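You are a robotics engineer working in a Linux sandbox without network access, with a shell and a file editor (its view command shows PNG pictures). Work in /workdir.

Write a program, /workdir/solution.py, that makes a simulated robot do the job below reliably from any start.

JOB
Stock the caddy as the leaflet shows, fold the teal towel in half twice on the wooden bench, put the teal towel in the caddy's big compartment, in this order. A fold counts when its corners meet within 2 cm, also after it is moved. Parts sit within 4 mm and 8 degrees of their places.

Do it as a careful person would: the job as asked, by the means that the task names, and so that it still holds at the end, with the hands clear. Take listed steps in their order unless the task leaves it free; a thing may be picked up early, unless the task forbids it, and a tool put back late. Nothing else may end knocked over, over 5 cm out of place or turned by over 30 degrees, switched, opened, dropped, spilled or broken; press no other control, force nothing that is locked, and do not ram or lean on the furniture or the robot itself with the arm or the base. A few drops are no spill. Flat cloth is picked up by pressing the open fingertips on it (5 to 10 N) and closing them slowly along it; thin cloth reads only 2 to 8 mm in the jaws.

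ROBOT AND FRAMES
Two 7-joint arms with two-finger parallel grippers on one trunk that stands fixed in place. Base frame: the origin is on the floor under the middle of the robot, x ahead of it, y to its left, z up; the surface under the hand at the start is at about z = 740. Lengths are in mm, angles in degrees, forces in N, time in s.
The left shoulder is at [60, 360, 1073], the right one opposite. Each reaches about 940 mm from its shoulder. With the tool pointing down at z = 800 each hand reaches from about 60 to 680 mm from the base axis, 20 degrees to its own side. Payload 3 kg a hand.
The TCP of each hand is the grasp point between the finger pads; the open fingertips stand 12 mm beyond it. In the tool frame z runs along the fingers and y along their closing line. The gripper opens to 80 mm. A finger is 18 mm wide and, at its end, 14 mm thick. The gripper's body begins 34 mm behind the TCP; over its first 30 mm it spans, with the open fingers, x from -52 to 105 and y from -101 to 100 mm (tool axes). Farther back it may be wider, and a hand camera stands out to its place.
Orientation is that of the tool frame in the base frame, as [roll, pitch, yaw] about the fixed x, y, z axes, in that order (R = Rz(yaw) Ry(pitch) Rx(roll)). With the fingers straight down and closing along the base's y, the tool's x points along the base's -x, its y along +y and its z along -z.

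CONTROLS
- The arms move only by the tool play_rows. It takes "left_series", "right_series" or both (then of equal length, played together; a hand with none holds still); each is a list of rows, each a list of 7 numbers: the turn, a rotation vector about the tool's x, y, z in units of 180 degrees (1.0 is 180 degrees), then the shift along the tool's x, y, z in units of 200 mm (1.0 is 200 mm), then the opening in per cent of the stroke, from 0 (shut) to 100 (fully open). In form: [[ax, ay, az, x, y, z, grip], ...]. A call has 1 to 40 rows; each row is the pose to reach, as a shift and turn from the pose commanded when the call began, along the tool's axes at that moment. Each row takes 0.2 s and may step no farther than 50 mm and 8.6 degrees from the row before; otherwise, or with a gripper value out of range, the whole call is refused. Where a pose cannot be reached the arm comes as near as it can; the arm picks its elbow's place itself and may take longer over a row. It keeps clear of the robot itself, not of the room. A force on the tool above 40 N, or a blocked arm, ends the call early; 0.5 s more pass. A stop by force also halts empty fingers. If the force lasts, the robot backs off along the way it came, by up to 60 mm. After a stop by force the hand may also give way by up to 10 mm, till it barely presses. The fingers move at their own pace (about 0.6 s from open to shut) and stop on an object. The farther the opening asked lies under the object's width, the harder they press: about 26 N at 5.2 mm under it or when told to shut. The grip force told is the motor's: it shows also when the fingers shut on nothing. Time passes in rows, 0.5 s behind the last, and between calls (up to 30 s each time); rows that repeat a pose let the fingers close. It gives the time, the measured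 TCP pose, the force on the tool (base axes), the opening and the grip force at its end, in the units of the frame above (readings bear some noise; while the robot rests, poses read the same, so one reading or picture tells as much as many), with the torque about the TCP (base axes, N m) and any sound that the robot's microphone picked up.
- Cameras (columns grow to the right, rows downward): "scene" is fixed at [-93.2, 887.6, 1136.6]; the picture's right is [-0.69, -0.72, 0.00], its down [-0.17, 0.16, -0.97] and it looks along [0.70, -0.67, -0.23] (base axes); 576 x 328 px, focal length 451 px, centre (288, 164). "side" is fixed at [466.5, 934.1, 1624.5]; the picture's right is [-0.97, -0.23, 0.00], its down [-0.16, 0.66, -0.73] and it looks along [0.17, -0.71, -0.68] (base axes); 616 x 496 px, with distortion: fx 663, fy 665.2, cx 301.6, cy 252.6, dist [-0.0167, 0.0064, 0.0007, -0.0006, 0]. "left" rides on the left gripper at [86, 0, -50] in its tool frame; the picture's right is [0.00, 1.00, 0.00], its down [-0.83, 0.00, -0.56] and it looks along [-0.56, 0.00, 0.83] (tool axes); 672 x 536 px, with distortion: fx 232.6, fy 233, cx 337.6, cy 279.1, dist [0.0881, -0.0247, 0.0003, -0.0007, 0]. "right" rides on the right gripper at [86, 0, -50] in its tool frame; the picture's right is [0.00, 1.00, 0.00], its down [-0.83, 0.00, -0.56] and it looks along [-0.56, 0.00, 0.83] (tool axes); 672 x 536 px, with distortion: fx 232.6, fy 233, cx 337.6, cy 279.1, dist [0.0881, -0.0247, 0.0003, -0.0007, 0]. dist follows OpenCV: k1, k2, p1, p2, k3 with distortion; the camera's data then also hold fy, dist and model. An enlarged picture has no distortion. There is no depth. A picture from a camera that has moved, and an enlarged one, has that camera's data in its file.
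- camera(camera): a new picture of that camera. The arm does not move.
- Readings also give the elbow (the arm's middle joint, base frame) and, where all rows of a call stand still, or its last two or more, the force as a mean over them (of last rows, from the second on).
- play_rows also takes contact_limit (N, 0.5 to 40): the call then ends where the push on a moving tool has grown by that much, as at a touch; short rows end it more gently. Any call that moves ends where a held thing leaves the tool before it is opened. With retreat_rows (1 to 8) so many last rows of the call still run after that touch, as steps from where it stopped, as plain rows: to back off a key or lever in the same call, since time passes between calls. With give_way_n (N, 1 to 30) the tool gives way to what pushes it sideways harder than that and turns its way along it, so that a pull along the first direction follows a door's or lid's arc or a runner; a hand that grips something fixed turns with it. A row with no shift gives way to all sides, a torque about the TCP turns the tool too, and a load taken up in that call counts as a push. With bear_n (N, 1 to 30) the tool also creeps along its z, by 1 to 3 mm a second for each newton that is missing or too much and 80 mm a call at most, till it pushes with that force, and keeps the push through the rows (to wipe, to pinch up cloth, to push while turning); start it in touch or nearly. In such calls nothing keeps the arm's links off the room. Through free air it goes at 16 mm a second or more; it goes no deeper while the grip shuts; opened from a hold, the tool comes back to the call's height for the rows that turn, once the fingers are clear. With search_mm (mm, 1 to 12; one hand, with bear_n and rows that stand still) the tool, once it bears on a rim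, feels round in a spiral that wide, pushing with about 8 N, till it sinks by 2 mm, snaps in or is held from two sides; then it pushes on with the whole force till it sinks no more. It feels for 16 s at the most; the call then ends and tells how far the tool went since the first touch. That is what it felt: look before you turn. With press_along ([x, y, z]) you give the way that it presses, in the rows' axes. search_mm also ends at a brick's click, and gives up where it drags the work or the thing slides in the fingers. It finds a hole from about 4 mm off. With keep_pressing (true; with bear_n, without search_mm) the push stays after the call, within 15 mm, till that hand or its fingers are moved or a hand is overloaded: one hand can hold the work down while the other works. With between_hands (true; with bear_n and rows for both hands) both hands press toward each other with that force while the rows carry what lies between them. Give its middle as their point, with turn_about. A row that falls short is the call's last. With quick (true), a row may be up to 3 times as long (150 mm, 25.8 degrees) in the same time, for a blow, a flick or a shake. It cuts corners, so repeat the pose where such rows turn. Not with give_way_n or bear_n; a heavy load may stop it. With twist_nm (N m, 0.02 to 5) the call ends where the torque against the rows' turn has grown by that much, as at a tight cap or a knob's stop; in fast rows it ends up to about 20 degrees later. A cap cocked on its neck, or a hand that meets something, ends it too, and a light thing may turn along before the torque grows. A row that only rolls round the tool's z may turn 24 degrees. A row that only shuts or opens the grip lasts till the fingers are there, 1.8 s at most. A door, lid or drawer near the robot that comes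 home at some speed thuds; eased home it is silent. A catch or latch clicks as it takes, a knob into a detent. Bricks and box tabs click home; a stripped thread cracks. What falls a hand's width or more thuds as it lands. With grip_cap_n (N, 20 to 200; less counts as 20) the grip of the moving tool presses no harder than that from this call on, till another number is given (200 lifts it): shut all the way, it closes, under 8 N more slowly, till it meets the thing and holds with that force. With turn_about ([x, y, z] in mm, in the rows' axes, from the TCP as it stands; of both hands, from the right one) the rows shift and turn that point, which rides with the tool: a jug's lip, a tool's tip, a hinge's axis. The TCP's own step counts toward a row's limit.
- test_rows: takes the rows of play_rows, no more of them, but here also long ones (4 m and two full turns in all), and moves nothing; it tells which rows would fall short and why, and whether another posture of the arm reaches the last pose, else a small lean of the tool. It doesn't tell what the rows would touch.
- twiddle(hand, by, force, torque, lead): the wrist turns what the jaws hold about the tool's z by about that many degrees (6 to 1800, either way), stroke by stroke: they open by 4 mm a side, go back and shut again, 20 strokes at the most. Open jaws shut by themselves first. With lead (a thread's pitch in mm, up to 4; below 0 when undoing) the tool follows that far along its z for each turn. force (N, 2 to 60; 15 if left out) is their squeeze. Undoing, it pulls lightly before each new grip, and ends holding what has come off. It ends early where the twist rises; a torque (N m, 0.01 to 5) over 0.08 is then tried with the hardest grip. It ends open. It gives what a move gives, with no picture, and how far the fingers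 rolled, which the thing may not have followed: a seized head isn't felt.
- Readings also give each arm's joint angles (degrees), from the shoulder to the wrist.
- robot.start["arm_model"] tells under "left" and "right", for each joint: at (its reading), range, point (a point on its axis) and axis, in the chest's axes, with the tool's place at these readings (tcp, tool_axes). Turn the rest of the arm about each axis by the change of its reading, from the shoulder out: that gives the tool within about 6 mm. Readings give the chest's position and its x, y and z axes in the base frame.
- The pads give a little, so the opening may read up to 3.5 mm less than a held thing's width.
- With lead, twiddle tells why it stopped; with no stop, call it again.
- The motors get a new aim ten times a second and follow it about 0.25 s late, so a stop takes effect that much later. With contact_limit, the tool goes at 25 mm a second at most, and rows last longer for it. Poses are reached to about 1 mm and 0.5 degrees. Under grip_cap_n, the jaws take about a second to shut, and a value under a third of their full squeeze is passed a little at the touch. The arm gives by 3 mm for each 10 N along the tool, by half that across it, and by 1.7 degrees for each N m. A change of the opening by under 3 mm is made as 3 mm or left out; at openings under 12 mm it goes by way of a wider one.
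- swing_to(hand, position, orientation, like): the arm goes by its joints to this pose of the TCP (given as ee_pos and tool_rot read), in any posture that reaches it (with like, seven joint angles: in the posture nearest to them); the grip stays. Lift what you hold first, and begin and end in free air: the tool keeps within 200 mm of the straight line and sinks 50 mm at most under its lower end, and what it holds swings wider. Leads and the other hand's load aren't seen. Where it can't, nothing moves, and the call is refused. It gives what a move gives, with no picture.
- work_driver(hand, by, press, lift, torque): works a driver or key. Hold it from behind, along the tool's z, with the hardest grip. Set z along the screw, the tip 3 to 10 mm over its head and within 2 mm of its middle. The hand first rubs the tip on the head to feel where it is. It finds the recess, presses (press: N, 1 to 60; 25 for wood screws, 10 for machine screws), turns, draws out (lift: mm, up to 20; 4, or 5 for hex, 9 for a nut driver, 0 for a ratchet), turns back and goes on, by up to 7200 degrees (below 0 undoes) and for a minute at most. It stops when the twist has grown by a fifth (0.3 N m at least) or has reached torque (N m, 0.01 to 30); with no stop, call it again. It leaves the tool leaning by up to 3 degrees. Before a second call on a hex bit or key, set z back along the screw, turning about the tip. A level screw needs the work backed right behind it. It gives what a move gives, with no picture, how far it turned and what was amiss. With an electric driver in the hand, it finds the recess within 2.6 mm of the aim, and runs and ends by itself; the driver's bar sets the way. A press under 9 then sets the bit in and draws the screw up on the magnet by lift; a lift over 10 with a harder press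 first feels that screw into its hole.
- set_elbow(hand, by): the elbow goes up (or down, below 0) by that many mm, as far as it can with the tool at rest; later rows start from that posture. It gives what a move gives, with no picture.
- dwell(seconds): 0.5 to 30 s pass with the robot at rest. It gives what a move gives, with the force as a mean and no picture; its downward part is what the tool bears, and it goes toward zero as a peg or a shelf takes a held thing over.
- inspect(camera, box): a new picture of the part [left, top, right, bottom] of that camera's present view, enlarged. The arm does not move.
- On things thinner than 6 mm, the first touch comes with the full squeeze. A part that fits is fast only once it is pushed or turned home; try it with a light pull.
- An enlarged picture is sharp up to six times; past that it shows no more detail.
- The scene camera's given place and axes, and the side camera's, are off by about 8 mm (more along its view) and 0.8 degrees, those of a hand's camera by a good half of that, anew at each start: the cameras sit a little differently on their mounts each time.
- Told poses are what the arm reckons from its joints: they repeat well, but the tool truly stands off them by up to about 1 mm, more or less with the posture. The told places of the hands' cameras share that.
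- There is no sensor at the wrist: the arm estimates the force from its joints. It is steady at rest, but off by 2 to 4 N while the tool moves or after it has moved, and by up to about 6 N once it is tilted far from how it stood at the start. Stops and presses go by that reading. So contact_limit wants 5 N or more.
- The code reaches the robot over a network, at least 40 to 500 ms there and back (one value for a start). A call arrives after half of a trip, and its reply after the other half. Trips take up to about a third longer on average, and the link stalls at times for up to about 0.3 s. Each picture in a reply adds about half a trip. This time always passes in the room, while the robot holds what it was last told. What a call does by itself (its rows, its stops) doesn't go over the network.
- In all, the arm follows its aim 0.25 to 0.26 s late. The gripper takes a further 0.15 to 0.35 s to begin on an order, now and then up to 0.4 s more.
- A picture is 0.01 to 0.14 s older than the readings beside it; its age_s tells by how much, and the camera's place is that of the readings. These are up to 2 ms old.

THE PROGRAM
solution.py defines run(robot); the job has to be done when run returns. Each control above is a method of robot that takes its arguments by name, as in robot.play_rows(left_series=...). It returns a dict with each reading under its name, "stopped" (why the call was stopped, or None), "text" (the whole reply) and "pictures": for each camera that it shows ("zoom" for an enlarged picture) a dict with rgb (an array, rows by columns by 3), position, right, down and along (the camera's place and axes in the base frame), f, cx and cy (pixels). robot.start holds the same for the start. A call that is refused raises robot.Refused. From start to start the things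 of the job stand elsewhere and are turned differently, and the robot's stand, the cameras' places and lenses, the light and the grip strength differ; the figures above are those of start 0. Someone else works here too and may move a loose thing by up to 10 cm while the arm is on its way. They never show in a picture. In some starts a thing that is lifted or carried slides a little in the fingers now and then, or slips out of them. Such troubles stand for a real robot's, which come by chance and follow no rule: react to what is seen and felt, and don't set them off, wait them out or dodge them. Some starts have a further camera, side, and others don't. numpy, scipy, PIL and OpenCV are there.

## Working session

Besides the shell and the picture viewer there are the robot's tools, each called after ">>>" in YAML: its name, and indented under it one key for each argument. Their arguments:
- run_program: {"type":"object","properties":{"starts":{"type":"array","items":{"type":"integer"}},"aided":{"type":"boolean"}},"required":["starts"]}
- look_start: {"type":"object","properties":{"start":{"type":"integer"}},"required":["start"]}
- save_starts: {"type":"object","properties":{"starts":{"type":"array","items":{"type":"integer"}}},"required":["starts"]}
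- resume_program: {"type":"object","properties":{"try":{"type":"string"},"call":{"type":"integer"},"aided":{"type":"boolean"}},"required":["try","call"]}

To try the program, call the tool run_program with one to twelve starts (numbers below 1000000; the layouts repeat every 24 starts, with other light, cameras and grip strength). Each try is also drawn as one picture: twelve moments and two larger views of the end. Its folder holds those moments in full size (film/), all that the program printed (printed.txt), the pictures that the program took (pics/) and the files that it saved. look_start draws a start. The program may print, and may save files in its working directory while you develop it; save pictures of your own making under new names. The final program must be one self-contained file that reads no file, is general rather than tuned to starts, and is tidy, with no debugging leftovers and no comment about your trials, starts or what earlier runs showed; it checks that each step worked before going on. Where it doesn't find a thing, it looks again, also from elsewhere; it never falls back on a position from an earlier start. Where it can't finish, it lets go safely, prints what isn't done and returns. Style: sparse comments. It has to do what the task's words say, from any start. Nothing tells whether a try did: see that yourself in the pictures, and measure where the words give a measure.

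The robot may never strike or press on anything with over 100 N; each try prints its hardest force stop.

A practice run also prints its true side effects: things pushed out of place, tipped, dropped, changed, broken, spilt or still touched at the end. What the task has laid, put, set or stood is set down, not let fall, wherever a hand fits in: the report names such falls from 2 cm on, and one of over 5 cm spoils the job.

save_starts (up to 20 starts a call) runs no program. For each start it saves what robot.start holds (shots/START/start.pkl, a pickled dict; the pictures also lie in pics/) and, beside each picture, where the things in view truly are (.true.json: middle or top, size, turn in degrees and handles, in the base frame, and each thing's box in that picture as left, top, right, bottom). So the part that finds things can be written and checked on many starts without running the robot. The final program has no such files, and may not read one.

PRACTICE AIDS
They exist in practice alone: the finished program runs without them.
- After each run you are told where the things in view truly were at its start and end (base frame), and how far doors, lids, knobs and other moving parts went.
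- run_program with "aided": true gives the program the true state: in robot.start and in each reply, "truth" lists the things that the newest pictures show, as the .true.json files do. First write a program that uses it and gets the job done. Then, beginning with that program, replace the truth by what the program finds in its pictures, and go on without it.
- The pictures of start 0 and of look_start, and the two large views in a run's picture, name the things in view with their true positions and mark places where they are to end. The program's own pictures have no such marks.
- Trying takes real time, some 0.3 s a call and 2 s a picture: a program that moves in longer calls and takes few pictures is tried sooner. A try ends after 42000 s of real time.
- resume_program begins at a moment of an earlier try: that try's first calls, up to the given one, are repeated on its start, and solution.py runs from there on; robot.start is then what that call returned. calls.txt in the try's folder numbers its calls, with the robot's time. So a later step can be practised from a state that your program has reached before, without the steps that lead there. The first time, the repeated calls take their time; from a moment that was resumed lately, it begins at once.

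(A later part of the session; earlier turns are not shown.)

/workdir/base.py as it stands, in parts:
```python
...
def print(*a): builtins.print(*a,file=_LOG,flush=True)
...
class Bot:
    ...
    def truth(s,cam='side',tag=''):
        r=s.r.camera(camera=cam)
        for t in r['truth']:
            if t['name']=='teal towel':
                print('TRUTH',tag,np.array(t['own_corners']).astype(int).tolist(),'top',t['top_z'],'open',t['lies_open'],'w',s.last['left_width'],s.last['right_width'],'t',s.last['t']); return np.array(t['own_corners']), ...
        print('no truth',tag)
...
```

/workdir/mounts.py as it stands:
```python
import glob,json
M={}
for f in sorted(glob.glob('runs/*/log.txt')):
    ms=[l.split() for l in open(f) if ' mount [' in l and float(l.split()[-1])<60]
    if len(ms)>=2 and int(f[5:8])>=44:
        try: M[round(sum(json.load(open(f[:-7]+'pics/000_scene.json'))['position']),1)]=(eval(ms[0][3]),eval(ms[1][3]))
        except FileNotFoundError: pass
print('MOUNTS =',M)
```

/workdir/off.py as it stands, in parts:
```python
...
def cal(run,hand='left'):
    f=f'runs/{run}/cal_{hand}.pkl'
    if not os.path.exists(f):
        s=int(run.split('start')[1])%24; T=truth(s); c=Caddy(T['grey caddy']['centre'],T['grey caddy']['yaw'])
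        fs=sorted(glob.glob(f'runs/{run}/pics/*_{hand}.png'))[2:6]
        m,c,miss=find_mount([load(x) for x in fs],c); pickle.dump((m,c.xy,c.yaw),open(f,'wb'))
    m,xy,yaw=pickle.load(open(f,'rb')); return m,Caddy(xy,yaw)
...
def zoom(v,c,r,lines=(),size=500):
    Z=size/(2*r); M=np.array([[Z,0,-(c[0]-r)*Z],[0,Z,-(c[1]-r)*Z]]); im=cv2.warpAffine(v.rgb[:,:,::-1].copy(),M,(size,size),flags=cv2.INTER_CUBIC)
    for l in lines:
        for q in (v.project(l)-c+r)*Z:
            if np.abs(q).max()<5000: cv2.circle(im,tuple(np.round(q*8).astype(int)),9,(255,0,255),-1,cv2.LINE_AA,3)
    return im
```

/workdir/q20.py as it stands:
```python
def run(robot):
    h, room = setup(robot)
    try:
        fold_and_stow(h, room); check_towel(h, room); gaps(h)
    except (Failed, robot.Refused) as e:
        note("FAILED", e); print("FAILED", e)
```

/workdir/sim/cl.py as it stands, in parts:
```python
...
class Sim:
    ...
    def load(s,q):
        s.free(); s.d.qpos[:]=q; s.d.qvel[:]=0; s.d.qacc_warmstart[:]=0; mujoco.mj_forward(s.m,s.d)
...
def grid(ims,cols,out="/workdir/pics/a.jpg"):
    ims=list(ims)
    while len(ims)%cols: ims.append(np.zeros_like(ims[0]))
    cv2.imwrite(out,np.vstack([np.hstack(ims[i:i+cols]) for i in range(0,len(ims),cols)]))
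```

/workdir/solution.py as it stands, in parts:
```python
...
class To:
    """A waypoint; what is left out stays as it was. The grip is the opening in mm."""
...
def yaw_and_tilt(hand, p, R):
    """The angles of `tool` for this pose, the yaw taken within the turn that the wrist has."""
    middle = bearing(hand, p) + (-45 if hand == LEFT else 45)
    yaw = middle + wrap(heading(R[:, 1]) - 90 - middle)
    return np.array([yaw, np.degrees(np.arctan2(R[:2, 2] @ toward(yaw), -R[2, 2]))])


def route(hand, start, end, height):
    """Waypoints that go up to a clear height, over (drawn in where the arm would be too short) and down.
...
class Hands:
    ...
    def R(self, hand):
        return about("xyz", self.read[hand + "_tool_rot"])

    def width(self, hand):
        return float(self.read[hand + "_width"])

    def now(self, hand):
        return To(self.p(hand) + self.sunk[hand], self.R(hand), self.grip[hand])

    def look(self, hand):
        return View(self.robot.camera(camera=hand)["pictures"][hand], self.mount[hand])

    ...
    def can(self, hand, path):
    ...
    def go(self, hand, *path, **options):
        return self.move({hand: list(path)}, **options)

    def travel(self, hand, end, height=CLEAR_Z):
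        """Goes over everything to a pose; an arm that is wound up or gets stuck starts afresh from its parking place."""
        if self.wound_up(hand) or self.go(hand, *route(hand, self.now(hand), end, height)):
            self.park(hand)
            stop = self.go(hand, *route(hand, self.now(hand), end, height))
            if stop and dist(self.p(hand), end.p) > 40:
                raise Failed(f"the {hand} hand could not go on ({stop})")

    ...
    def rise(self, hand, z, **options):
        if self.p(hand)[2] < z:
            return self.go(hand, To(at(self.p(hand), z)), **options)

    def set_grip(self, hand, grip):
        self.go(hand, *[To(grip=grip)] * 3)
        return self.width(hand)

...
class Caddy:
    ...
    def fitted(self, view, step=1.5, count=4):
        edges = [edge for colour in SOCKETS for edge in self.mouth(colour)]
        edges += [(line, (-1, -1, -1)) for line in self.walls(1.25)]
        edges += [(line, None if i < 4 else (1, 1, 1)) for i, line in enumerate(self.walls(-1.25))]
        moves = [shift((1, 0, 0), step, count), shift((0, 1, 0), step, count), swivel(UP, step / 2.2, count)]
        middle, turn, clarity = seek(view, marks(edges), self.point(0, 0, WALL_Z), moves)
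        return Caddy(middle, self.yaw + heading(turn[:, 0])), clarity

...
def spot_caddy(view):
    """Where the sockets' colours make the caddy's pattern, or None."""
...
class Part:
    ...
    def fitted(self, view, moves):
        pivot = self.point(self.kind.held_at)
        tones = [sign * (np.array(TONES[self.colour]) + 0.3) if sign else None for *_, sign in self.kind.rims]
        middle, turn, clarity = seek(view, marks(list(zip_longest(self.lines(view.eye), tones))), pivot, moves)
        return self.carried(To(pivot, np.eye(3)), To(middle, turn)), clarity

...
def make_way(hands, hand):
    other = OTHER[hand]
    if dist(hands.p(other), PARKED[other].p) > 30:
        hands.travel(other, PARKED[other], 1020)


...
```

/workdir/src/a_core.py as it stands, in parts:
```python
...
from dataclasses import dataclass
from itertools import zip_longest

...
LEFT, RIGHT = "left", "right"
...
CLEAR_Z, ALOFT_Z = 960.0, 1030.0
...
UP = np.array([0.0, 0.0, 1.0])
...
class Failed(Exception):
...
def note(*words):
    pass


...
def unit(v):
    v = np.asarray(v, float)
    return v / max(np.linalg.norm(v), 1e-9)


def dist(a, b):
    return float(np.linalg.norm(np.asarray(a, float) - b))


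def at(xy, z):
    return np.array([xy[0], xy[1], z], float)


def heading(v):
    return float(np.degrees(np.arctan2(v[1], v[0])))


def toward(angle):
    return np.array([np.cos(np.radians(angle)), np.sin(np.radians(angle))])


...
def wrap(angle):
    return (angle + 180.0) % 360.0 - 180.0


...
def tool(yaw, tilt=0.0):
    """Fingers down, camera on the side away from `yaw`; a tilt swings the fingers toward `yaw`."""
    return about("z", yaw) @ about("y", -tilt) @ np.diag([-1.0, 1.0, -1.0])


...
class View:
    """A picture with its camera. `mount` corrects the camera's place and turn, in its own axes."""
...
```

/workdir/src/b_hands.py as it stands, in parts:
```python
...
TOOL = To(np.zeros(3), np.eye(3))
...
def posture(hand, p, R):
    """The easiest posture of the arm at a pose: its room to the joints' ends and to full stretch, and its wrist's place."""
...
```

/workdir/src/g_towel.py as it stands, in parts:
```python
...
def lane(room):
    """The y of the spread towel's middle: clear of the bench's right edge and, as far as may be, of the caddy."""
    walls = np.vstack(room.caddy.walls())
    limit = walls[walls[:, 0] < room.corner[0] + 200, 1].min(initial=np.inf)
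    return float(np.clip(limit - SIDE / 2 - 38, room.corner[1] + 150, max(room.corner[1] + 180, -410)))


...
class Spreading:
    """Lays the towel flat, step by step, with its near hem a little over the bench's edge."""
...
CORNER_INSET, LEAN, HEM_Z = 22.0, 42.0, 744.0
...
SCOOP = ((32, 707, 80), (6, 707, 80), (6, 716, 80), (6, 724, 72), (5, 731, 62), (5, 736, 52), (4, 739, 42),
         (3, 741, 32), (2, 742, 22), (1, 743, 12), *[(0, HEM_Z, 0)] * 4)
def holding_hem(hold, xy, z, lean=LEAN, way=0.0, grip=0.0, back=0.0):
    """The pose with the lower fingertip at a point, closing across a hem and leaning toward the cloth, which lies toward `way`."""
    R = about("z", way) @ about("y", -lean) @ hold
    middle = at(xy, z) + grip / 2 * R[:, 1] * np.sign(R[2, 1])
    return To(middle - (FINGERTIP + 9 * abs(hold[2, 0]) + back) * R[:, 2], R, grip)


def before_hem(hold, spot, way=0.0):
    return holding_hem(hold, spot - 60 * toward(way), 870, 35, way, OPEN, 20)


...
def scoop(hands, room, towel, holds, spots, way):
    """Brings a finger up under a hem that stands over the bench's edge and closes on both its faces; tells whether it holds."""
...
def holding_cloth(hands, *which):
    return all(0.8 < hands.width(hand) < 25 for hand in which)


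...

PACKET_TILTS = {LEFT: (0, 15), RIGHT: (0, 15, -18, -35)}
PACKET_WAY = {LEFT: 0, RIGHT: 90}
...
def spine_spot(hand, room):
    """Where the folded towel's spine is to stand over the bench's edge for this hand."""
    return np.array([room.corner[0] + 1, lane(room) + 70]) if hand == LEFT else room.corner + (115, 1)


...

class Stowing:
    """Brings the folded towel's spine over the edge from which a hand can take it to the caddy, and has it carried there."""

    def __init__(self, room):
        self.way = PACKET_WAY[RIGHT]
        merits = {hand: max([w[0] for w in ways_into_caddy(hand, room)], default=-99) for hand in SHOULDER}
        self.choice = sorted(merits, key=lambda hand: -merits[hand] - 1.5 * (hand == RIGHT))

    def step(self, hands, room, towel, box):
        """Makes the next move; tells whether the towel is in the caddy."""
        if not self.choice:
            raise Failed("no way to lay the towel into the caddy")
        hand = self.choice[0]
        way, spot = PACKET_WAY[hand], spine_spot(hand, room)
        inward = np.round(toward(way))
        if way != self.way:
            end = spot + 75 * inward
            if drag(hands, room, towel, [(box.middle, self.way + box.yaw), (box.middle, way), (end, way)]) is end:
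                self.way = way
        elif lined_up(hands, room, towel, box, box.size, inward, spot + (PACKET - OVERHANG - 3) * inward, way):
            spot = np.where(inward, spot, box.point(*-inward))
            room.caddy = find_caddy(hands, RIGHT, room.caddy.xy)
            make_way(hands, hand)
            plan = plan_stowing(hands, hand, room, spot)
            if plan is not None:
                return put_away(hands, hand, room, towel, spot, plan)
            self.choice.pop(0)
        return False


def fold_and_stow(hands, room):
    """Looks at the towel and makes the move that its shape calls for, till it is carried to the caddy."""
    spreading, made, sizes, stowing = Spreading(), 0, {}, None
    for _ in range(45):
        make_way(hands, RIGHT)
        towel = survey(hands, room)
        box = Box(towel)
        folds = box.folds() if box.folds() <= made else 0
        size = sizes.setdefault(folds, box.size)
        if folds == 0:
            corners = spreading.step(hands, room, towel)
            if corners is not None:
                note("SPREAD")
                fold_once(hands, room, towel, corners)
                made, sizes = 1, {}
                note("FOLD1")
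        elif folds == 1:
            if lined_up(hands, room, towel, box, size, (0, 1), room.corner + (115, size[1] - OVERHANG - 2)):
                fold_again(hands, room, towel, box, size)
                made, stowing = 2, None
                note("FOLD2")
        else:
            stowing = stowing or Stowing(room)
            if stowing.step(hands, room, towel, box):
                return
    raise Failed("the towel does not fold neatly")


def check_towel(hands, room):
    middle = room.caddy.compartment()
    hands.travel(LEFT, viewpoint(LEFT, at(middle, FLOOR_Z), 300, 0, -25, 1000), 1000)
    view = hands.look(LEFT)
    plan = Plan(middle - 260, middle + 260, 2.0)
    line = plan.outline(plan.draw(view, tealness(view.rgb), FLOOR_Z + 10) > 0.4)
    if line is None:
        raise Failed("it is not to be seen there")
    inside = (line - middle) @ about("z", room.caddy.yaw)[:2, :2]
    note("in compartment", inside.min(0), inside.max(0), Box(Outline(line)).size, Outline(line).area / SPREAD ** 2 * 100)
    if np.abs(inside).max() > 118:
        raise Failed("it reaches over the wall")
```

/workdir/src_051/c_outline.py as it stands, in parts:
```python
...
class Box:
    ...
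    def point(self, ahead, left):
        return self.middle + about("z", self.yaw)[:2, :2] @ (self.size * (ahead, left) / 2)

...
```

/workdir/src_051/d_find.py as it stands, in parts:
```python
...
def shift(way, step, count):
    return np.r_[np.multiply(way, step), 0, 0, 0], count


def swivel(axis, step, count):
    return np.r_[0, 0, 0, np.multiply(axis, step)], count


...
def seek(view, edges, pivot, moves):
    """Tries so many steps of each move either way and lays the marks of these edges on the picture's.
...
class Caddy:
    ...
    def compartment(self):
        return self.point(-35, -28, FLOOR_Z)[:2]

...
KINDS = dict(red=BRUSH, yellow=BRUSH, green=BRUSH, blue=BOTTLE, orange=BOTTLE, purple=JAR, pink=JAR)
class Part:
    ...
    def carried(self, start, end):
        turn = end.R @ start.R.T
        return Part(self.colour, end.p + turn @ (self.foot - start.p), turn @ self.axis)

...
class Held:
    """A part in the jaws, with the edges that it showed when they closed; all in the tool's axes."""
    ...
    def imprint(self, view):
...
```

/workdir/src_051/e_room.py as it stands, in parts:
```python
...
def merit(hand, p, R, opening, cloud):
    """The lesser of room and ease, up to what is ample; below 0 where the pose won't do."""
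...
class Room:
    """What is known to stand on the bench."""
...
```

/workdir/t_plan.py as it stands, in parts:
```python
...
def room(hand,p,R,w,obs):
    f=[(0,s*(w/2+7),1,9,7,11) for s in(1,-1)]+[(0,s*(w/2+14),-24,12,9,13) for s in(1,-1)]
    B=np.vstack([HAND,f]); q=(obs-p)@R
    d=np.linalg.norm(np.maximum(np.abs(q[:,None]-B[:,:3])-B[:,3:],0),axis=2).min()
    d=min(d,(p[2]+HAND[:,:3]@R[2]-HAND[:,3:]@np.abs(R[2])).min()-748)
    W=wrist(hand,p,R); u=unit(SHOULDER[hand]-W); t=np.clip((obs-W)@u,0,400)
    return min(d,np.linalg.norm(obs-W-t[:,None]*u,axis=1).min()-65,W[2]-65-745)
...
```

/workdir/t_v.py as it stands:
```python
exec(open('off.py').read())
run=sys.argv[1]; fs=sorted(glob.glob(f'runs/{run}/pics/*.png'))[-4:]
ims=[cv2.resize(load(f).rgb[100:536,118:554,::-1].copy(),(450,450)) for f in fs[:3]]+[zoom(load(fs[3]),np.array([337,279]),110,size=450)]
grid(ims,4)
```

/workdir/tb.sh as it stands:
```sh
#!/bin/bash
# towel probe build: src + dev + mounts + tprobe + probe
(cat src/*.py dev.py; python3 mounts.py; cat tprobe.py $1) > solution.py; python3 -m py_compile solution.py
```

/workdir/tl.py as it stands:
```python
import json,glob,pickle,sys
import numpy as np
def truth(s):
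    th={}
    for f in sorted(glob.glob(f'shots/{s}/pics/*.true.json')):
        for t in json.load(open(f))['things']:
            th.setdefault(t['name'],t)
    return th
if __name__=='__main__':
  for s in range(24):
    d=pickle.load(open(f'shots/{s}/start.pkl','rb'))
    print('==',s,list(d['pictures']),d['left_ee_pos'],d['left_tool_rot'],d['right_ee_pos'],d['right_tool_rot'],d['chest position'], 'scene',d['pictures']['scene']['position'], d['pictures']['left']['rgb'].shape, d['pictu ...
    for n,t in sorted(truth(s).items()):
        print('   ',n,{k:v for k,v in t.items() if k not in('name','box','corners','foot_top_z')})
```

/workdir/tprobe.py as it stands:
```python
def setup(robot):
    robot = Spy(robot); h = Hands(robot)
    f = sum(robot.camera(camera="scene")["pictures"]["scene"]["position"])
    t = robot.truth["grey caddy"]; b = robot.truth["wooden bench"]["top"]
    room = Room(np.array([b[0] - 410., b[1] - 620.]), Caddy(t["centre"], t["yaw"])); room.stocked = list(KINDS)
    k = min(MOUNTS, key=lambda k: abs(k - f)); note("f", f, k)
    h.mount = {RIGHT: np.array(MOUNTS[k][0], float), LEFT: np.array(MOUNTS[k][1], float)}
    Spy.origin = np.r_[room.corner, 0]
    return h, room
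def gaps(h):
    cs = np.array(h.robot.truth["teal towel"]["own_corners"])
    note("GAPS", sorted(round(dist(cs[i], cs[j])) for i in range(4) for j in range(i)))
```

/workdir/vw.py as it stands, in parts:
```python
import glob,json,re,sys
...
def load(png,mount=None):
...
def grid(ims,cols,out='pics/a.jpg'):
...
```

View /workdir/pics/a.jpg

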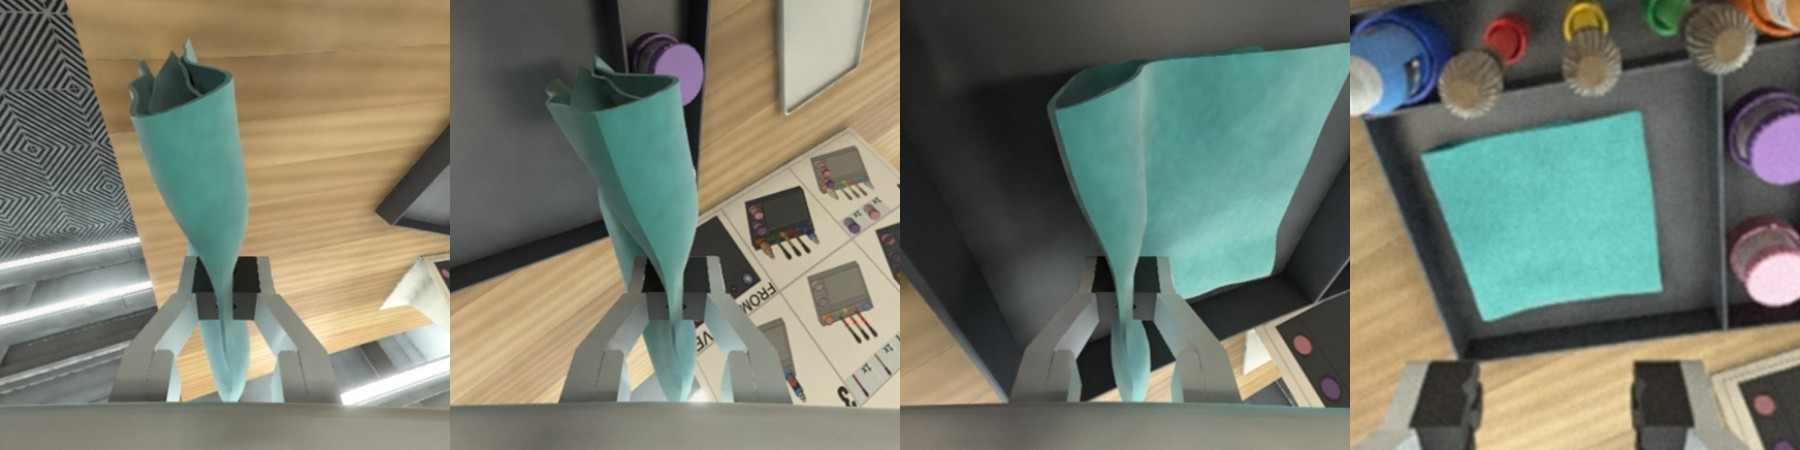

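```bash
cd /workdir && cat > t_st3.py <<'E'
exec(open('/workdir/off.py').read())
def combs(hand,hold,room):
    middle, cloud, found = room.caddy.compartment(), room.cloud(), []
    for side,out in ((0,212),(180,148)):
      for askew in (0,12,-12):
        way=room.caddy.yaw+side+askew
        def best(far,z,leans):
            return max((min(10,merit(hand,w.p,w.R,36,cloud))-abs(l-20)/20,l) for l in leans for w in [holding_hem(hold,middle+far*toward(way),z,l,way)])
        a=best(out,880,(0,15,30,45,-15))
        if a[0]<-3: continue
        b=best(50,850,(0,15,30,45))
        e=max((best(-48+(z-768)/3,z,(0,8,20,32,44))[0]-(z-768)/8,z) for z in (768,783,798,813))
        found.append((min(a[0],b[0],e[0])-abs(askew)/12,side,e[1]-768,a[1]))
    return max(found,default=(-99,0,0,0))
for s in range(24):
    T=truth(s); b=T['wooden bench']['top']; c0=np.array([b[0]-410,b[1]-620]); room=Room(c0,Caddy(T['grey caddy']['centre'],T['grey caddy']['yaw'])); room.stocked=list(KINDS)
    o=''
    for hand in (RIGHT,LEFT):
      o+=' |'
      for tilt in (15,0,-18,-35):
        tk=holding_hem(tool(-90,tilt),spine_spot(hand,room),HEM_Z,LEAN,PACKET_WAY[hand])
        if posture(hand,tk.p,tk.R)[0]<1: o+='     x     '; continue
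        r=max(combs(hand,tool(y,tilt),room) for y in (-90,90))
        o+=' %2.0f/%3d/%-3d'%r[:3] if r[0]>-9 else '     -     '
    print('%2d'%s,'%4d'%room.caddy.yaw,o,flush=True)
E
time python3 t_st3.py
```

```text
 0 -110  |     -          -      -7/  0/45   6/  0/15  | 10/  0/0   10/  0/0   10/  0/0       x     
 1 -123  |     -          -          -          x      | 10/  0/0    9/180/0       x          x     
 2  -92  |     -          -          -          x      | 10/  0/0   10/  0/0   10/  0/0       x     
 3  105  |  0/  0/45      -       9/  0/0    8/  0/15  | -0/180/0   -3/180/0    9/180/0       x     
 4   84  |  1/  0/45   7/180/0    9/  0/0    8/  0/0   |  1/  0/45   6/180/0    8/  0/15      x     
 5 -162  |     -          -          -          x      |  9/180/0    7/180/0       x          x     
 6  -90  |  8/180/0       -       8/180/0    9/  0/0   | 10/  0/0   10/  0/0   10/  0/0       x     
 7   27  |  8/180/0    5/180/30   8/180/0    8/180/0   |  1/  0/45   9/180/0    9/  0/0       x     
 8  -76  | 10/  0/0    9/180/0   10/  0/0    9/  0/0   | 10/  0/0   10/  0/0   10/  0/0       x     
 9 -110  |     -          -          -          x      | 10/  0/0   10/  0/0   10/  0/0       x     
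10  -13  | 10/  0/0    9/180/0    9/180/0       x      |  8/180/0    9/180/0       x          x     
11   68  |  1/  0/45   9/180/0    9/180/0       x      |  1/  0/45      -          x          x     
12 -178  |     -          -          -          -      |  9/180/0    9/180/0    9/180/0       x     
13  -78  |  9/180/0    1/180/0    9/  0/0    9/  0/0   | 10/  0/0   10/  0/0   10/  0/0       x     
14  -79  | 10/  0/0    9/180/0   10/  0/0       x      | 10/  0/0   10/  0/0       x          x     
15  142  |  0/  0/45   8/180/0    6/180/30      x      |     -          -          x          x     
16    8  |  9/180/0    9/180/0    9/180/0       x      | -2/180/0    2/180/45      x          x     
17 -121  |  9/  0/0    9/180/0    9/180/0       x      | 10/  0/0   10/  0/0       x          x     
18  124  |  1/  0/45   9/180/0    9/  0/0       x      |     -          x          x          x     
19 -169  |     -          -          -          -      |  9/180/0    9/180/0    9/180/0       x     
20 -124  |     -          -          -          -      | 10/  0/0   10/  0/0    9/180/0    9/  0/0  
21 -165  |     -          -          -          x      |  9/180/0    9/180/0       x          x     
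22  -80  |  8/180/0       -       8/180/0    9/  0/0   | 10/  0/0   10/  0/0   10/  0/0    9/  0/0  
23   80  | -0/  0/45  -4/180/45   8/  0/0       x      | -1/180/15      -          x          x     
real	0m38.679s
user	0m38.766s
sys	0m0.060s
```

```bash
cd /workdir && python3 - <<'E'
p='src/g_towel.py'
s=open(p).read()
i=s.index('PACKET_TILTS = {'); j=s.index('class Stowing')
s=s[:i]+'''PACKET_TILTS = (0, 15, -18, -35)
PACKET_WAY = {LEFT: 0, RIGHT: 90}
PACKET, PACKET_OPENING = 150.0, 30.0


def layings(hand, tilt, room):
    """Paths that trail the hanging towel over a wall, which sweeps its layers one way, into the big compartment.

    They come with their merits, the best first; the last pose is for the open hand."""
    middle, cloud, found = room.caddy.compartment(), room.cloud(), []
    for (side, outside), askew, hold in product(((0, 214), (180, 150)), (0, 12, -12), (tool(-90, tilt), tool(90, tilt))):
        way = room.caddy.yaw + side + askew

        def pose(far, z, lean):
            return holding_hem(hold, middle + far * toward(way), z, lean, way)

        def worth(*poses):
            return min(10, *[merit(hand, w.p, w.R, PACKET_OPENING, cloud) for w in poses])

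        first = max((15, 30, 0, 45), key=lambda lean: worth(pose(outside, 879, lean)) - abs(lean - 20) / 20)
        if worth(pose(outside, 879, first)) < 1:
            continue
        paths = []
        for last, high in product((20, 8, 32), (0, 15, 30, 45)):
            end = -46 + high / 3
            stops = ((outside, 915), (outside, 879), (95, 872), (20, 826 + high / 2), (end, 768 + high), (end - 18, 780 + high))
            path = [pose(far, z, first + (last - first) * share) for (far, z), share in zip(stops, (0, 0, 0.3, 0.7, 1, 1))]
            score = worth(*path[-2:])
            if score > 1:
                paths.append((min(score, worth(*path[:-2])) - high / 8 - abs(last - 22) / 12, path))
        score, path = max(paths, key=lambda p: p[0], default=(-99, None))
        if score > -6:
            found.append((score - abs(askew) / 8 - 2 * (path[0].p[0] < room.corner[0] + 20), path))
    return sorted(found, key=lambda f: -f[0])


def carryings(hand, start, end):
    """Routes over the stocked caddy; in some the hand stands upright while it turns."""
    for height in (1085, 1050):
        yield route(hand, start, end, height)
        a, b = (To(at(start.p + (end.p - start.p) * share, height), tool(yaw_and_tilt(hand, w.p, w.R)[0]))
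                for share, w in ((0.3, start), (0.6, end)))
        yield route(hand, start, a, height) + route(hand, a, b, height) + route(hand, b, end, height)


def way_on(hands, hand, before, laying):
    """A route from the end of one path to the start of another, such that the arm can go all three; or None."""
    return next((way for way in carryings(hand, before[-1], laying[0]) if hands.can(hand, before + way + laying)), None)


def spine_spot(hand, room):
    """Where the folded towel's spine is to stand over the bench's edge for this hand."""
    return np.array([room.corner[0] + 1, lane(room) + 70]) if hand == LEFT else room.corner + (115, 1)


def ways_into_caddy(hand, room):
    """A hand's ways to lay the towel into the caddy, as (merit, tilt, path), the best first."""
    found = []
    for tilt in PACKET_TILTS:
        taking = holding_hem(tool(-90, tilt), spine_spot(hand, room), HEM_Z, LEAN, PACKET_WAY[hand])
        ease = posture(hand, taking.p, taking.R)[0]
        if ease > 3:
            found += [(score + min(ease, 8) / 4 - abs(tilt) / 20, tilt, path) for score, path in layings(hand, tilt, room)[:4]]
    note("ways", hand, sorted([f[0] for f in found])[::-1][:5])
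    return sorted(found, key=lambda f: -f[0])


def plan_stowing(hands, hand, room, spot):
    """The hand's tilt and the paths that lift, carry and lay the towel, or None."""
    way = PACKET_WAY[hand]
    for score, tilt, laying in ways_into_caddy(hand, room):
        hold = tool(-90, tilt)
        taking = route(hand, hands.now(hand), before_hem(hold, spot, way), ALOFT_Z)
        taking += [holding_hem(hold, spot - off * toward(way), z, LEAN, way, grip) for off, z, grip in (*SCOOP[:2], SCOOP[-1])]
        lifting = [holding_hem(hold, spot + far * toward(way), z, lean, way) for far, z, lean in ((25, 790, 32), (60, 860, 20), (65, 910, 15))]
        carrying = way_on(hands, hand, taking + lifting, laying)
        if carrying is not None:
            note("stow", hand, tilt, score, laying[-2].p, wrap(heading(laying[0].p - laying[-1].p) - room.caddy.yaw), laying[0].R[2, 1], laying[-1].R[2, 1])
            return tilt, lifting, carrying, laying
    return None


def caddy_in_sight(hands, hand, room):
    view = hands.look(hand)
    caddy, clarity = room.caddy.fitted(view)
    if clarity < 1.5:
        caddy, clarity = (spot_caddy(view) or caddy).fitted(view)
    note("over caddy", caddy.xy - room.caddy.xy, clarity * 10, hands.width(hand))
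    return caddy if clarity > 1.5 else room.caddy


def put_away(hands, hand, room, towel, spot, plan):
    """Takes the folded towel by its spine and lays it into the big compartment; tells whether it got there."""
    tilt, lifting, carrying, laying = plan
    hold, way = tool(-90, tilt), PACKET_WAY[hand]
    hands.travel(hand, before_hem(hold, spot, way), ALOFT_Z)
    if not scoop(hands, room, towel, {hand: hold}, {hand: spot}, way):
        return False
    stop = hands.go(hand, *lifting, step=20) or not holding_cloth(hands, hand) or hands.go(hand, *carrying[:-1], step=25, turn=5)
    if not stop:
        planned, room.caddy = room.caddy, caddy_in_sight(hands, hand, room)
        if dist(planned.xy, room.caddy.xy) > 8 or abs(wrap(planned.yaw - room.caddy.yaw)) > 4:
            ways = ((way_on(hands, hand, [hands.now(hand)], path), path) for _, path in layings(hand, tilt, room))
            laying = next((way + path for way, path in ways if way), None)
            if laying is None:
                raise Failed("the caddy has been moved out of reach")
        stop = hands.go(hand, *laying[:-4], step=20, turn=5) or hands.go(hand, *laying[-4:-1], step=10)
    hands.look(hand)
    laid = not stop and holding_cloth(hands, hand)
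    hands.set_grip(hand, PACKET_OPENING)
    if laid:
        hands.go(hand, To(laying[-1].p), To(laying[-1].p + 40 * UP), step=8)
    hands.rise(hand, ALOFT_Z)
    return laid


'''+s[j:]
open(p,'w').write(s)
p='src/a_core.py'; s=open(p).read(); s=s.replace('from itertools import zip_longest','from itertools import product, zip_longest'); open(p,'w').write(s)
p='src/g_towel.py'; s=open(p).read()
s=s.replace('''    middle = room.caddy.compartment()
    hands.travel(LEFT, viewpoint''','''    middle = room.caddy.compartment()
    make_way(hands, LEFT)
    hands.travel(LEFT, viewpoint''')
open(p,'w').write(s)
E
./tb.sh q20.py && sed -i 's/Spreading(), 0, {}/Spreading(), 2, {}/' solution.py && grep -c "Spreading(), 2" solution.py
cat > t_st.py <<'E'
exec(open('/workdir/off.py').read())
import time
for s in range(24):
    T=truth(s); b=T['wooden bench']['top']; c0=np.array([b[0]-410,b[1]-620]); room=Room(c0,Caddy(T['grey caddy']['centre'],T['grey caddy']['yaw'])); room.stocked=list(KINDS)
    t=time.time(); print(s,*['%s%s'%(h[0],[(round(w[0]),w[1]) for w in ways_into_caddy(h,room)[:2]]) for h in (RIGHT,LEFT)],'%.0fs'%(time.time()-t),end=' | ')
E
python3 t_st.py
```

```text
1
0 r[(-1, -35)] l[(12, 0), (12, 0)] 4s | 1 r[] l[(11, 15), (11, 0)] 2s | 2 r[] l[(12, 0), (12, 0)] 3s | 3 r[(11, -18), (9, -18)] l[(8, -18), (8, -18)] 2s | 4 r[(11, -18), (9, -18)] l[(8, -18), (8, 0)] 3s | 5 r[] l[(9, 15), (8, 15)] 1s | 6 r[(9, 15), (8, -18)] l[(12, 0), (12, 0)] 4s | 7 r[] l[(11, -18), (10, 0)] 2s | 8 r[(11, -18), (11, 0)] l[(12, 0), (12, 0)] 5s | 9 r[] l[(12, 0), (11, 0)] 3s | 10 r[(12, 0), (11, 15)] l[(7, 0), (4, 0)] 3s | 11 r[(9, -18), (8, -18)] l[(-1, 15), (-4, 15)] 2s | 12 r[] l[(11, 0), (11, 0)] 2s | 13 r[(9, -35), (9, 15)] l[(12, 0), (12, 0)] 5s | 14 r[(11, 15), (11, -18)] l[(12,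 0), (12, 0)] 4s | 15 r[(10, 0), (10, 0)] l[] 2s | 16 r[(11, 15), (11, -18)] l[(-2, 15)] 2s | 17 r[(11, 0), (11, 0)] l[(11, 15), (10, 0)] 3s | 18 r[(11, 0), (11, 0)] l[] 2s | 19 r[] l[(11, 0), (9, 0)] 2s | 20 r[] l[(12, 0), (11, 15)] 4s | 21 r[] l[(11, 0), (9, 0)] 1s | 22 r[(9, 15), (8, -18)] l[(12, 0), (12, 0)] 5s | 23 r[(9, -18), (8, -18)] l[(-1, 15)] 1s | 
```

>>> resume_program:
  try: "051_start35"
  call: 233
  aided: true

```text
start 35: the program ran to its end; ended at 514 s after 32 calls; force stops 0; side effects: none; picture: runs/054_start35/film.png
truly, at the start (base frame, mm): grey caddy middle [736.0, -32.0, 762.0], turned 68.0 degrees; green brush middle [652.0, 325.0, 758.0], turned -90.0 degrees; red brush middle [652.0, 285.0, 758.0], turned -90.0 degrees; yellow brush middle [652.0, 245.0, 758.0], turned -90.0 degrees; orange bottle middle [880.0, 420.0, 801.0], turned 165.0 degrees; blue bottle middle [859.0, 260.0, 805.0], turned -90.0 degrees; purple jar middle [784.0, 249.0, 768.0], turned -90.0 degrees; pink jar middle [784.0, 321.0, 768.0], turned -90.0 degrees; teal towel middle [685.0, -424.0, 759.0], its own corners [[706.0, -407.0, 741.0], [684.0, -513.0, 741.0], [671.0, -486.0, 798.0], [614.0, -301.0, 741.0]], 28% lying open; wooden bench top [930.0, 50.0, 740.0], turned -90.0 degrees; caddy's big compartment top [749.0, -75.0, 744.0], turned 68.0 degrees; white drying tray middle [730.0, 285.0, 749.0], turned -90.0 degrees
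truly, at the end (base frame, mm): grey caddy middle [736.0, -31.0, 762.0], turned 68.0 degrees; green brush middle [653.0, 51.0, 821.0], turned 174.0 degrees; red brush middle [620.0, -32.0, 821.0], turned -147.0 degrees; yellow brush middle [636.0, 9.0, 821.0], turned -158.0 degrees; orange bottle middle [677.0, 109.0, 805.0], turned 4.0 degrees; blue bottle middle [596.0, -90.0, 805.0], turned 16.0 degrees; purple jar middle [758.0, 77.0, 768.0], turned -57.0 degrees; pink jar middle [846.0, 39.0, 768.0], turned -30.0 degrees; teal towel middle [754.0, -83.0, 750.0], its own corners [[836.0, -36.0, 745.0], [832.0, -25.0, 746.0], [830.0, -21.0, 748.0], [826.0, -22.0, 750.0]], 27% lying open; wooden bench top [930.0, 50.0, 740.0], turned -90.0 degrees; caddy's big compartment top [749.0, -74.0, 744.0], turned 68.0 degrees; white drying tray middle [730.0, 284.0, 749.0], turned -90.0 degrees
```

```bash
cd /workdir; d=$(ls -d runs/*_start35 | tail -1); cut -c1-150 $d/log.txt | grep -v "as before" | tail -9
```

```text
 15 458.1 stow right -18 9.4 [737,-124,781] 12.0 -0.5 -0.3
 17 466.2   TRUTH right [[42,123,745],[42,127,743],[45,129,743],[45,125,741]] top 757.0 open 0.27
 19 472.1 held [6.8] [-1,2.4,4.3]
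 23 486.6   TRUTH right [[330,667,954],[326,670,952],[329,684,949],[327,695,953]] top 1098.0 open 0.1
 23 486.6 over caddy [0.9,-0.1] 22.0 4.4
 26 496.6   TRUTH right [[316,534,745],[312,545,746],[310,549,748],[306,548,750]] top 796.0 open 0.24
 32 513.5   TRUTH left [[316,534,745],[312,545,746],[310,549,748],[306,548,750]] top 776.0 open 0.27
 32 513.5 in compartment [-95,-106] [81,91] [159,158] 26.6
 32 513.5 GAPS [5,5,8,12,16,18]
```

```bash
cd /workdir && sed -i 's/\[-4:\]/[-3:]/; s/fs\[:3\]/fs[:2]/; s/fs\[3\]/fs[2]/; s/grid(ims,4)/grid(ims,3)/' t_v.py && python3 t_v.py 054_start35
```

```text
(no output)
```

View /workdir/pics/a.jpg

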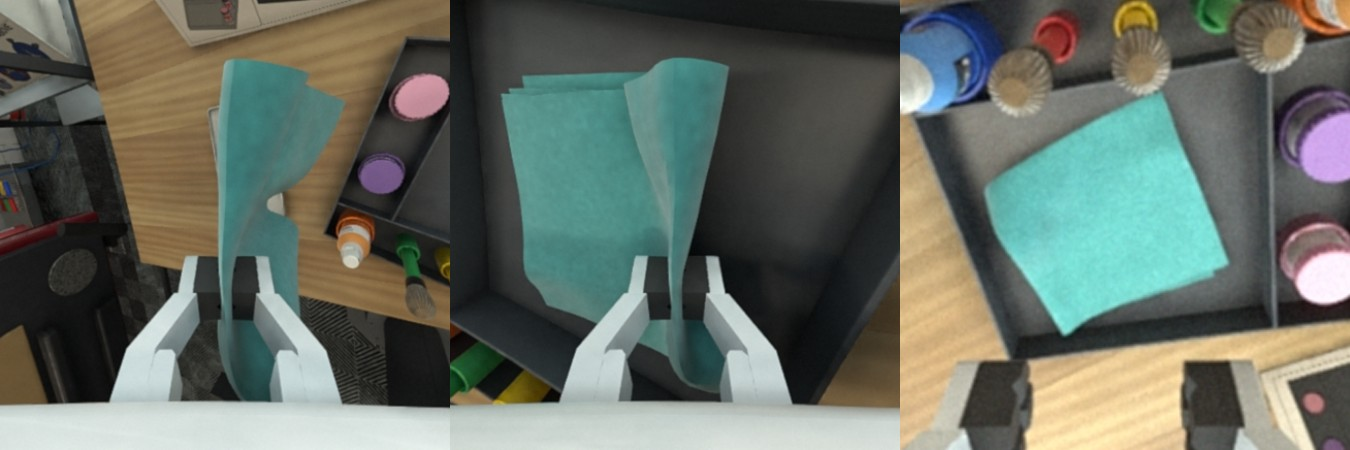

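```bash
cd /workdir && python3 - <<'E'
p='src/g_towel.py'
s=open(p).read()
s=s.replace('''    for (side, outside), askew, hold in product(((0, 214), (180, 150)), (0, 12, -12), (tool(-90, tilt), tool(90, tilt))):
        way = room.caddy.yaw + side + askew
''','''    for (side, outside), askew, flipped in product(((0, 214), (180, 150)), (0, 12, -12), (0, 1)):
        way, hold = room.caddy.yaw + side + askew, tool(180 * flipped - 90, tilt)
''')
s=s.replace("found.append((score - abs(askew) / 8 - 2 *","found.append((score - abs(askew) / 6 - 20 * flipped - 2 *")
open(p,'w').write(s)
E
python3 t_st.py
```

```text
0 r[(-22, -35)] l[(12, 0), (11, -18)] 4s | 1 r[] l[(11, 0), (10, 0)] 2s | 2 r[] l[(12, 0), (11, -18)] 3s | 3 r[(8, -18), (6, -18)] l[(8, -18), (8, -18)] 2s | 4 r[(8, -18), (6, -18)] l[(7, 0), (7, 0)] 4s | 5 r[] l[(8, 15), (8, 15)] 2s | 6 r[(8, 15), (7, -35)] l[(12, 0), (11, -18)] 6s | 7 r[] l[(10, 0), (5, 0)] 3s | 8 r[(11, -18), (11, 0)] l[(12, 0), (11, 0)] 7s | 9 r[] l[(11, 0), (11, -18)] 4s | 10 r[(11, -18), (9, -18)] l[(7, 0), (4, 0)] 4s | 11 r[(8, -18), (6, 0)] l[(-4, 15), (-6, 15)] 2s | 12 r[] l[(11, 0), (9, 0)] 3s | 13 r[(9, -35), (8, 15)] l[(12, 0), (11, -18)] 5s | 14 r[(11, -18), (11, 0)] l[(12, 0), (11, 0)] 4s | 15 r[(10, 0), (9, 0)] l[] 1s | 16 r[(11, -18), (9, -18)] l[(-3, 15)] 2s | 17 r[(11, 0), (9, 0)] l[(10, 0), (10, 0)] 3s | 18 r[(11, 0), (9, 0)] l[] 2s | 19 r[] l[(11, 0), (9, 0)] 2s | 20 r[] l[(11, 0), (9, -35)] 4s | 21 r[] l[(11, 0), (9, 0)] 1s | 22 r[(8, 15), (7, -35)] l[(12, 0), (11, -18)] 5s | 23 r[(8, -18), (6, -18)] l[(-22, 15)] 1s | 
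```

```bash
cd /workdir && ./tb.sh q20.py && sed -i 's/Spreading(), 0, {}/Spreading(), 2, {}/' solution.py
```

```text
(no output)
```

>>> resume_program:
  try: "051_start37"
  call: 259
  aided: true

```text
start 37: the program ran to its end; ended at 534 s after 40 calls; force stops 0; side effects: none; picture: runs/055_start37/film.png
truly, at the start (base frame, mm): grey caddy middle [702.0, 123.0, 762.0], turned -78.0 degrees; green brush middle [652.0, 425.0, 758.0], turned -90.0 degrees; red brush middle [652.0, 385.0, 758.0], turned -90.0 degrees; yellow brush middle [652.0, 345.0, 758.0], turned -90.0 degrees; orange bottle middle [853.0, 526.0, 801.0], turned 115.0 degrees; blue bottle middle [858.0, 351.0, 805.0], turned -90.0 degrees; purple jar middle [784.0, 349.0, 768.0], turned -90.0 degrees; pink jar middle [784.0, 421.0, 768.0], turned -90.0 degrees; teal towel middle [670.0, -253.0, 761.0], its own corners [[688.0, -242.0, 741.0], [750.0, -300.0, 741.0], [687.0, -294.0, 800.0], [565.0, -172.0, 741.0]], 29% lying open; wooden bench top [930.0, 150.0, 740.0], turned -90.0 degrees; caddy's big compartment top [668.0, 151.0, 744.0], turned -78.0 degrees; white drying tray middle [730.0, 385.0, 749.0], turned -90.0 degrees
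truly, at the end (base frame, mm): grey caddy middle [702.0, 124.0, 762.0], turned -78.0 degrees; green brush middle [815.0, 102.0, 821.0], turned -123.0 degrees; red brush middle [796.0, 190.0, 821.0], turned -86.0 degrees; yellow brush middle [806.0, 146.0, 821.0], turned -114.0 degrees; orange bottle middle [828.0, 40.0, 805.0], turned 125.0 degrees; blue bottle middle [783.0, 252.0, 805.0], turned -107.0 degrees; purple jar middle [744.0, 22.0, 768.0], turned 82.0 degrees; pink jar middle [650.0, 3.0, 768.0], turned 0.0 degrees; teal towel middle [671.0, 161.0, 749.0], its own corners [[756.0, 119.0, 749.0], [759.0, 117.0, 748.0], [761.0, 121.0, 746.0], [763.0, 128.0, 745.0]], 27% lying open; wooden bench top [930.0, 150.0, 740.0], turned -90.0 degrees; caddy's big compartment top [667.0, 152.0, 744.0], turned -78.0 degrees; white drying tray middle [730.0, 385.0, 749.0], turned -90.0 degrees; caddy leaflet middle [1044.0, 278.0, 873.0], turned -97.0 degrees
```

```bash
cd /workdir; d=$(ls -d runs/*_start37 | tail -1); cut -c1-150 $d/log.txt | grep -v "as before" | tail -22
```

```text
  3 448.3 ways left [11.8,10.9,10.8,9.8,8.9]
  3 448.3 ways right [9.1,8.2,8.1,7.9,7.1]
  8 463.1   TRUTH right [[40,264,747],[43,274,746],[43,272,743],[44,273,741]] top 765.0 open 0.26
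  8 463.1 drag 9.0 [89.5,0] [[113,201,89],[76,250,0]] z 754.1 True
 12 470.8   TRUTH right [[138,324,746],[148,321,746],[146,321,743],[146,320,741]] top 763.0 open 0.27
 12 470.8 box [74,251] 0.0 [151,153] 97.1 way [-21,-0.6]
 17 476.0   TRUTH right [[138,324,746],[148,321,746],[146,321,743],[147,320,741]] top 764.0 open 0.27
 17 476.0 drag 10.0 [0,0] [[74,251,0],[52,250,0]] z 754.5 True
 21 480.3   TRUTH right [[117,324,747],[127,321,746],[126,321,743],[126,320,741]] top 763.0 open 0.27
 21 480.3 box [54,250] 0.0 [149,153] 97.9 way [-1,0.5]
 23 483.6   TRUTH right [[117,324,747],[127,321,746],[126,321,743],[126,320,741]] top 763.0 open 0.27
 23 483.6 caddy votes 5.8
 24 489.0 ways left [11.8,10.9,10.8,9.8,8.9]
 25 489.0 stow left 0 11.8 [658,201,779] 0.0 0.3 0.3
 27 498.6   TRUTH left [[117,324,747],[127,321,746],[126,321,743],[126,320,741]] top 763.0 open 0.27
 29 504.2 held [9.3] [0.9,-0.5,3.9]
 32 513.0   TRUTH left [[259,417,967],[262,417,960],[251,432,955],[238,451,954]] top 1104.0 open 0.11
 32 513.0 over caddy [0.3,0.5] 20.7 3.9
 35 522.5   TRUTH left [[235,591,749],[238,588,747],[241,592,746],[243,600,745]] top 797.0 open 0.22
 40 533.6   TRUTH left [[236,589,749],[239,587,748],[241,591,746],[243,598,745]] top 768.0 open 0.27
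 40 533.6 in compartment [-98,-79.1] [74.5,86.8] [152,152] 25.3
 40 533.6 GAPS [4,5,6,7,12,12]
```

```bash
cd /workdir && cat > t_j6.py <<'E'
exec(open('off.py').read())
def mkview(d):
    v=View.__new__(View); v.__dict__.update(d); return v
CEN={"brush": 77, "bottle": 61, "jar": 24}
rows=[]
for f in sorted(glob.glob('runs/0[45][61]*/jaws*.pkl')):
    o,t=pickle.load(open(f,'rb'))
    if 'edges' not in o: continue
    now=To(o['now']['p'],o['now']['R']); P=lambda k:Part(o[k]['colour'],o[k]['foot'],o[k]['axis'])
    held,fine=P('held'),P('fine'); c=CEN[held.kind.name]
    e0=(held.point(c)-t['centre'])@now.R; e1=(fine.point(c)-t['centre'])@now.R
    if np.linalg.norm(e0)>5.5 or np.linalg.norm(e1)>5.5:
        v=mkview(o['view']); edges=[np.array([e[k] for k in ()]) if 0 else e for e in o['edges']]
        print(f[5:],held.colour,e0.round(0),e1.round(0),t['tilt'],round(np.degrees(np.arccos(fine.axis[2]))))
E
python3 t_j6.py 2>&1 | tail -40
```

```text
046_start15/jaws099.pkl yellow [-2.  1. -0.] [-6.  1.  3.] 0 6
046_start19/jaws086.pkl green [-1. -1.  0.] [-5. -1.  3.] 0 5
046_start4/jaws041.pkl red [-1. -1.  1.] [-6. -0.  4.] 0 3
051_start24/jaws163.pkl pink [  1.  -0. -12.] [ 3.  0. -1.] 0 2
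051_start37/jaws059.pkl yellow [ 2. -0. -5.] [-2. -0.  2.] 3 2
051_start47/jaws035.pkl red [-13.   0. -14.] [-18.   0. -14.] 4 8
```

```bash
cd /workdir && cat > t_j7.py <<'E'
exec(open('off.py').read())
def mkview(d):
    v=View.__new__(View); v.__dict__.update(d); return v
o,t=pickle.load(open('runs/051_start47/jaws035.pkl','rb'))
now=To(o['now']['p'],o['now']['R']); held=Part('red',o['held']['foot'],o['held']['axis']).carried(now,TOOL); v=mkview(o['view'])
m,c=cal('051_start47')
ref=load('runs/051_start47/pics/041_left.png',m); h=Held.__new__(Held); h.width=12.2; h.part=held
r=copy(v); r.rgb=ref.rgb; h.edges=h.imprint(r)
true=(np.array(t['centre'])-now.p)@now.R; print('true centre',true,'prior',held.point(77),t)
pivot=h.edges[0].mean(0); sight=unit((pivot-v.eye)*(1,0,1))
ims=[zoom(r,np.array([337,300]),190,[h.edges[0]],600)]
for n in (15,22):
    moves=[shift(np.cross(sight,(0,1,0)),1.2,n),shift(sight,2.5,7),swivel((0,1,0),2.5,8),shift((0,1,0),0.5,0)]
    mid,turn,cl=seek(v,h.edges,pivot,moves); p=held.carried(To(pivot,np.eye(3)),To(mid,turn)); print(n,p.point(77)-true,p.axis,cl,len(h.edges[0]))
    ims.append(zoom(v,np.array([337,300]),190,[(h.edges[0]-pivot)@turn.T+mid],600))
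grid(ims,3)
E
python3 t_j7.py
```

```text
true centre [13.91  0.22 19.69] prior [0.41 0.56 5.64] {'name': 'red brush', 'centre': [650.0, -46.0, 872.0], 'size': [21.0, 21.0, 154.0], 'yaw': -138.0, 'tilt': 4, 'foot_top_z': [795.0, 950.0]}
15 [-17.58   0.02 -13.52] [-0.82 -0.   -0.58] 1.6289834014572078 680
22 [-5.35 -0.24 12.54] [-0.95 -0.   -0.31] 1.5887577976771263 680
```

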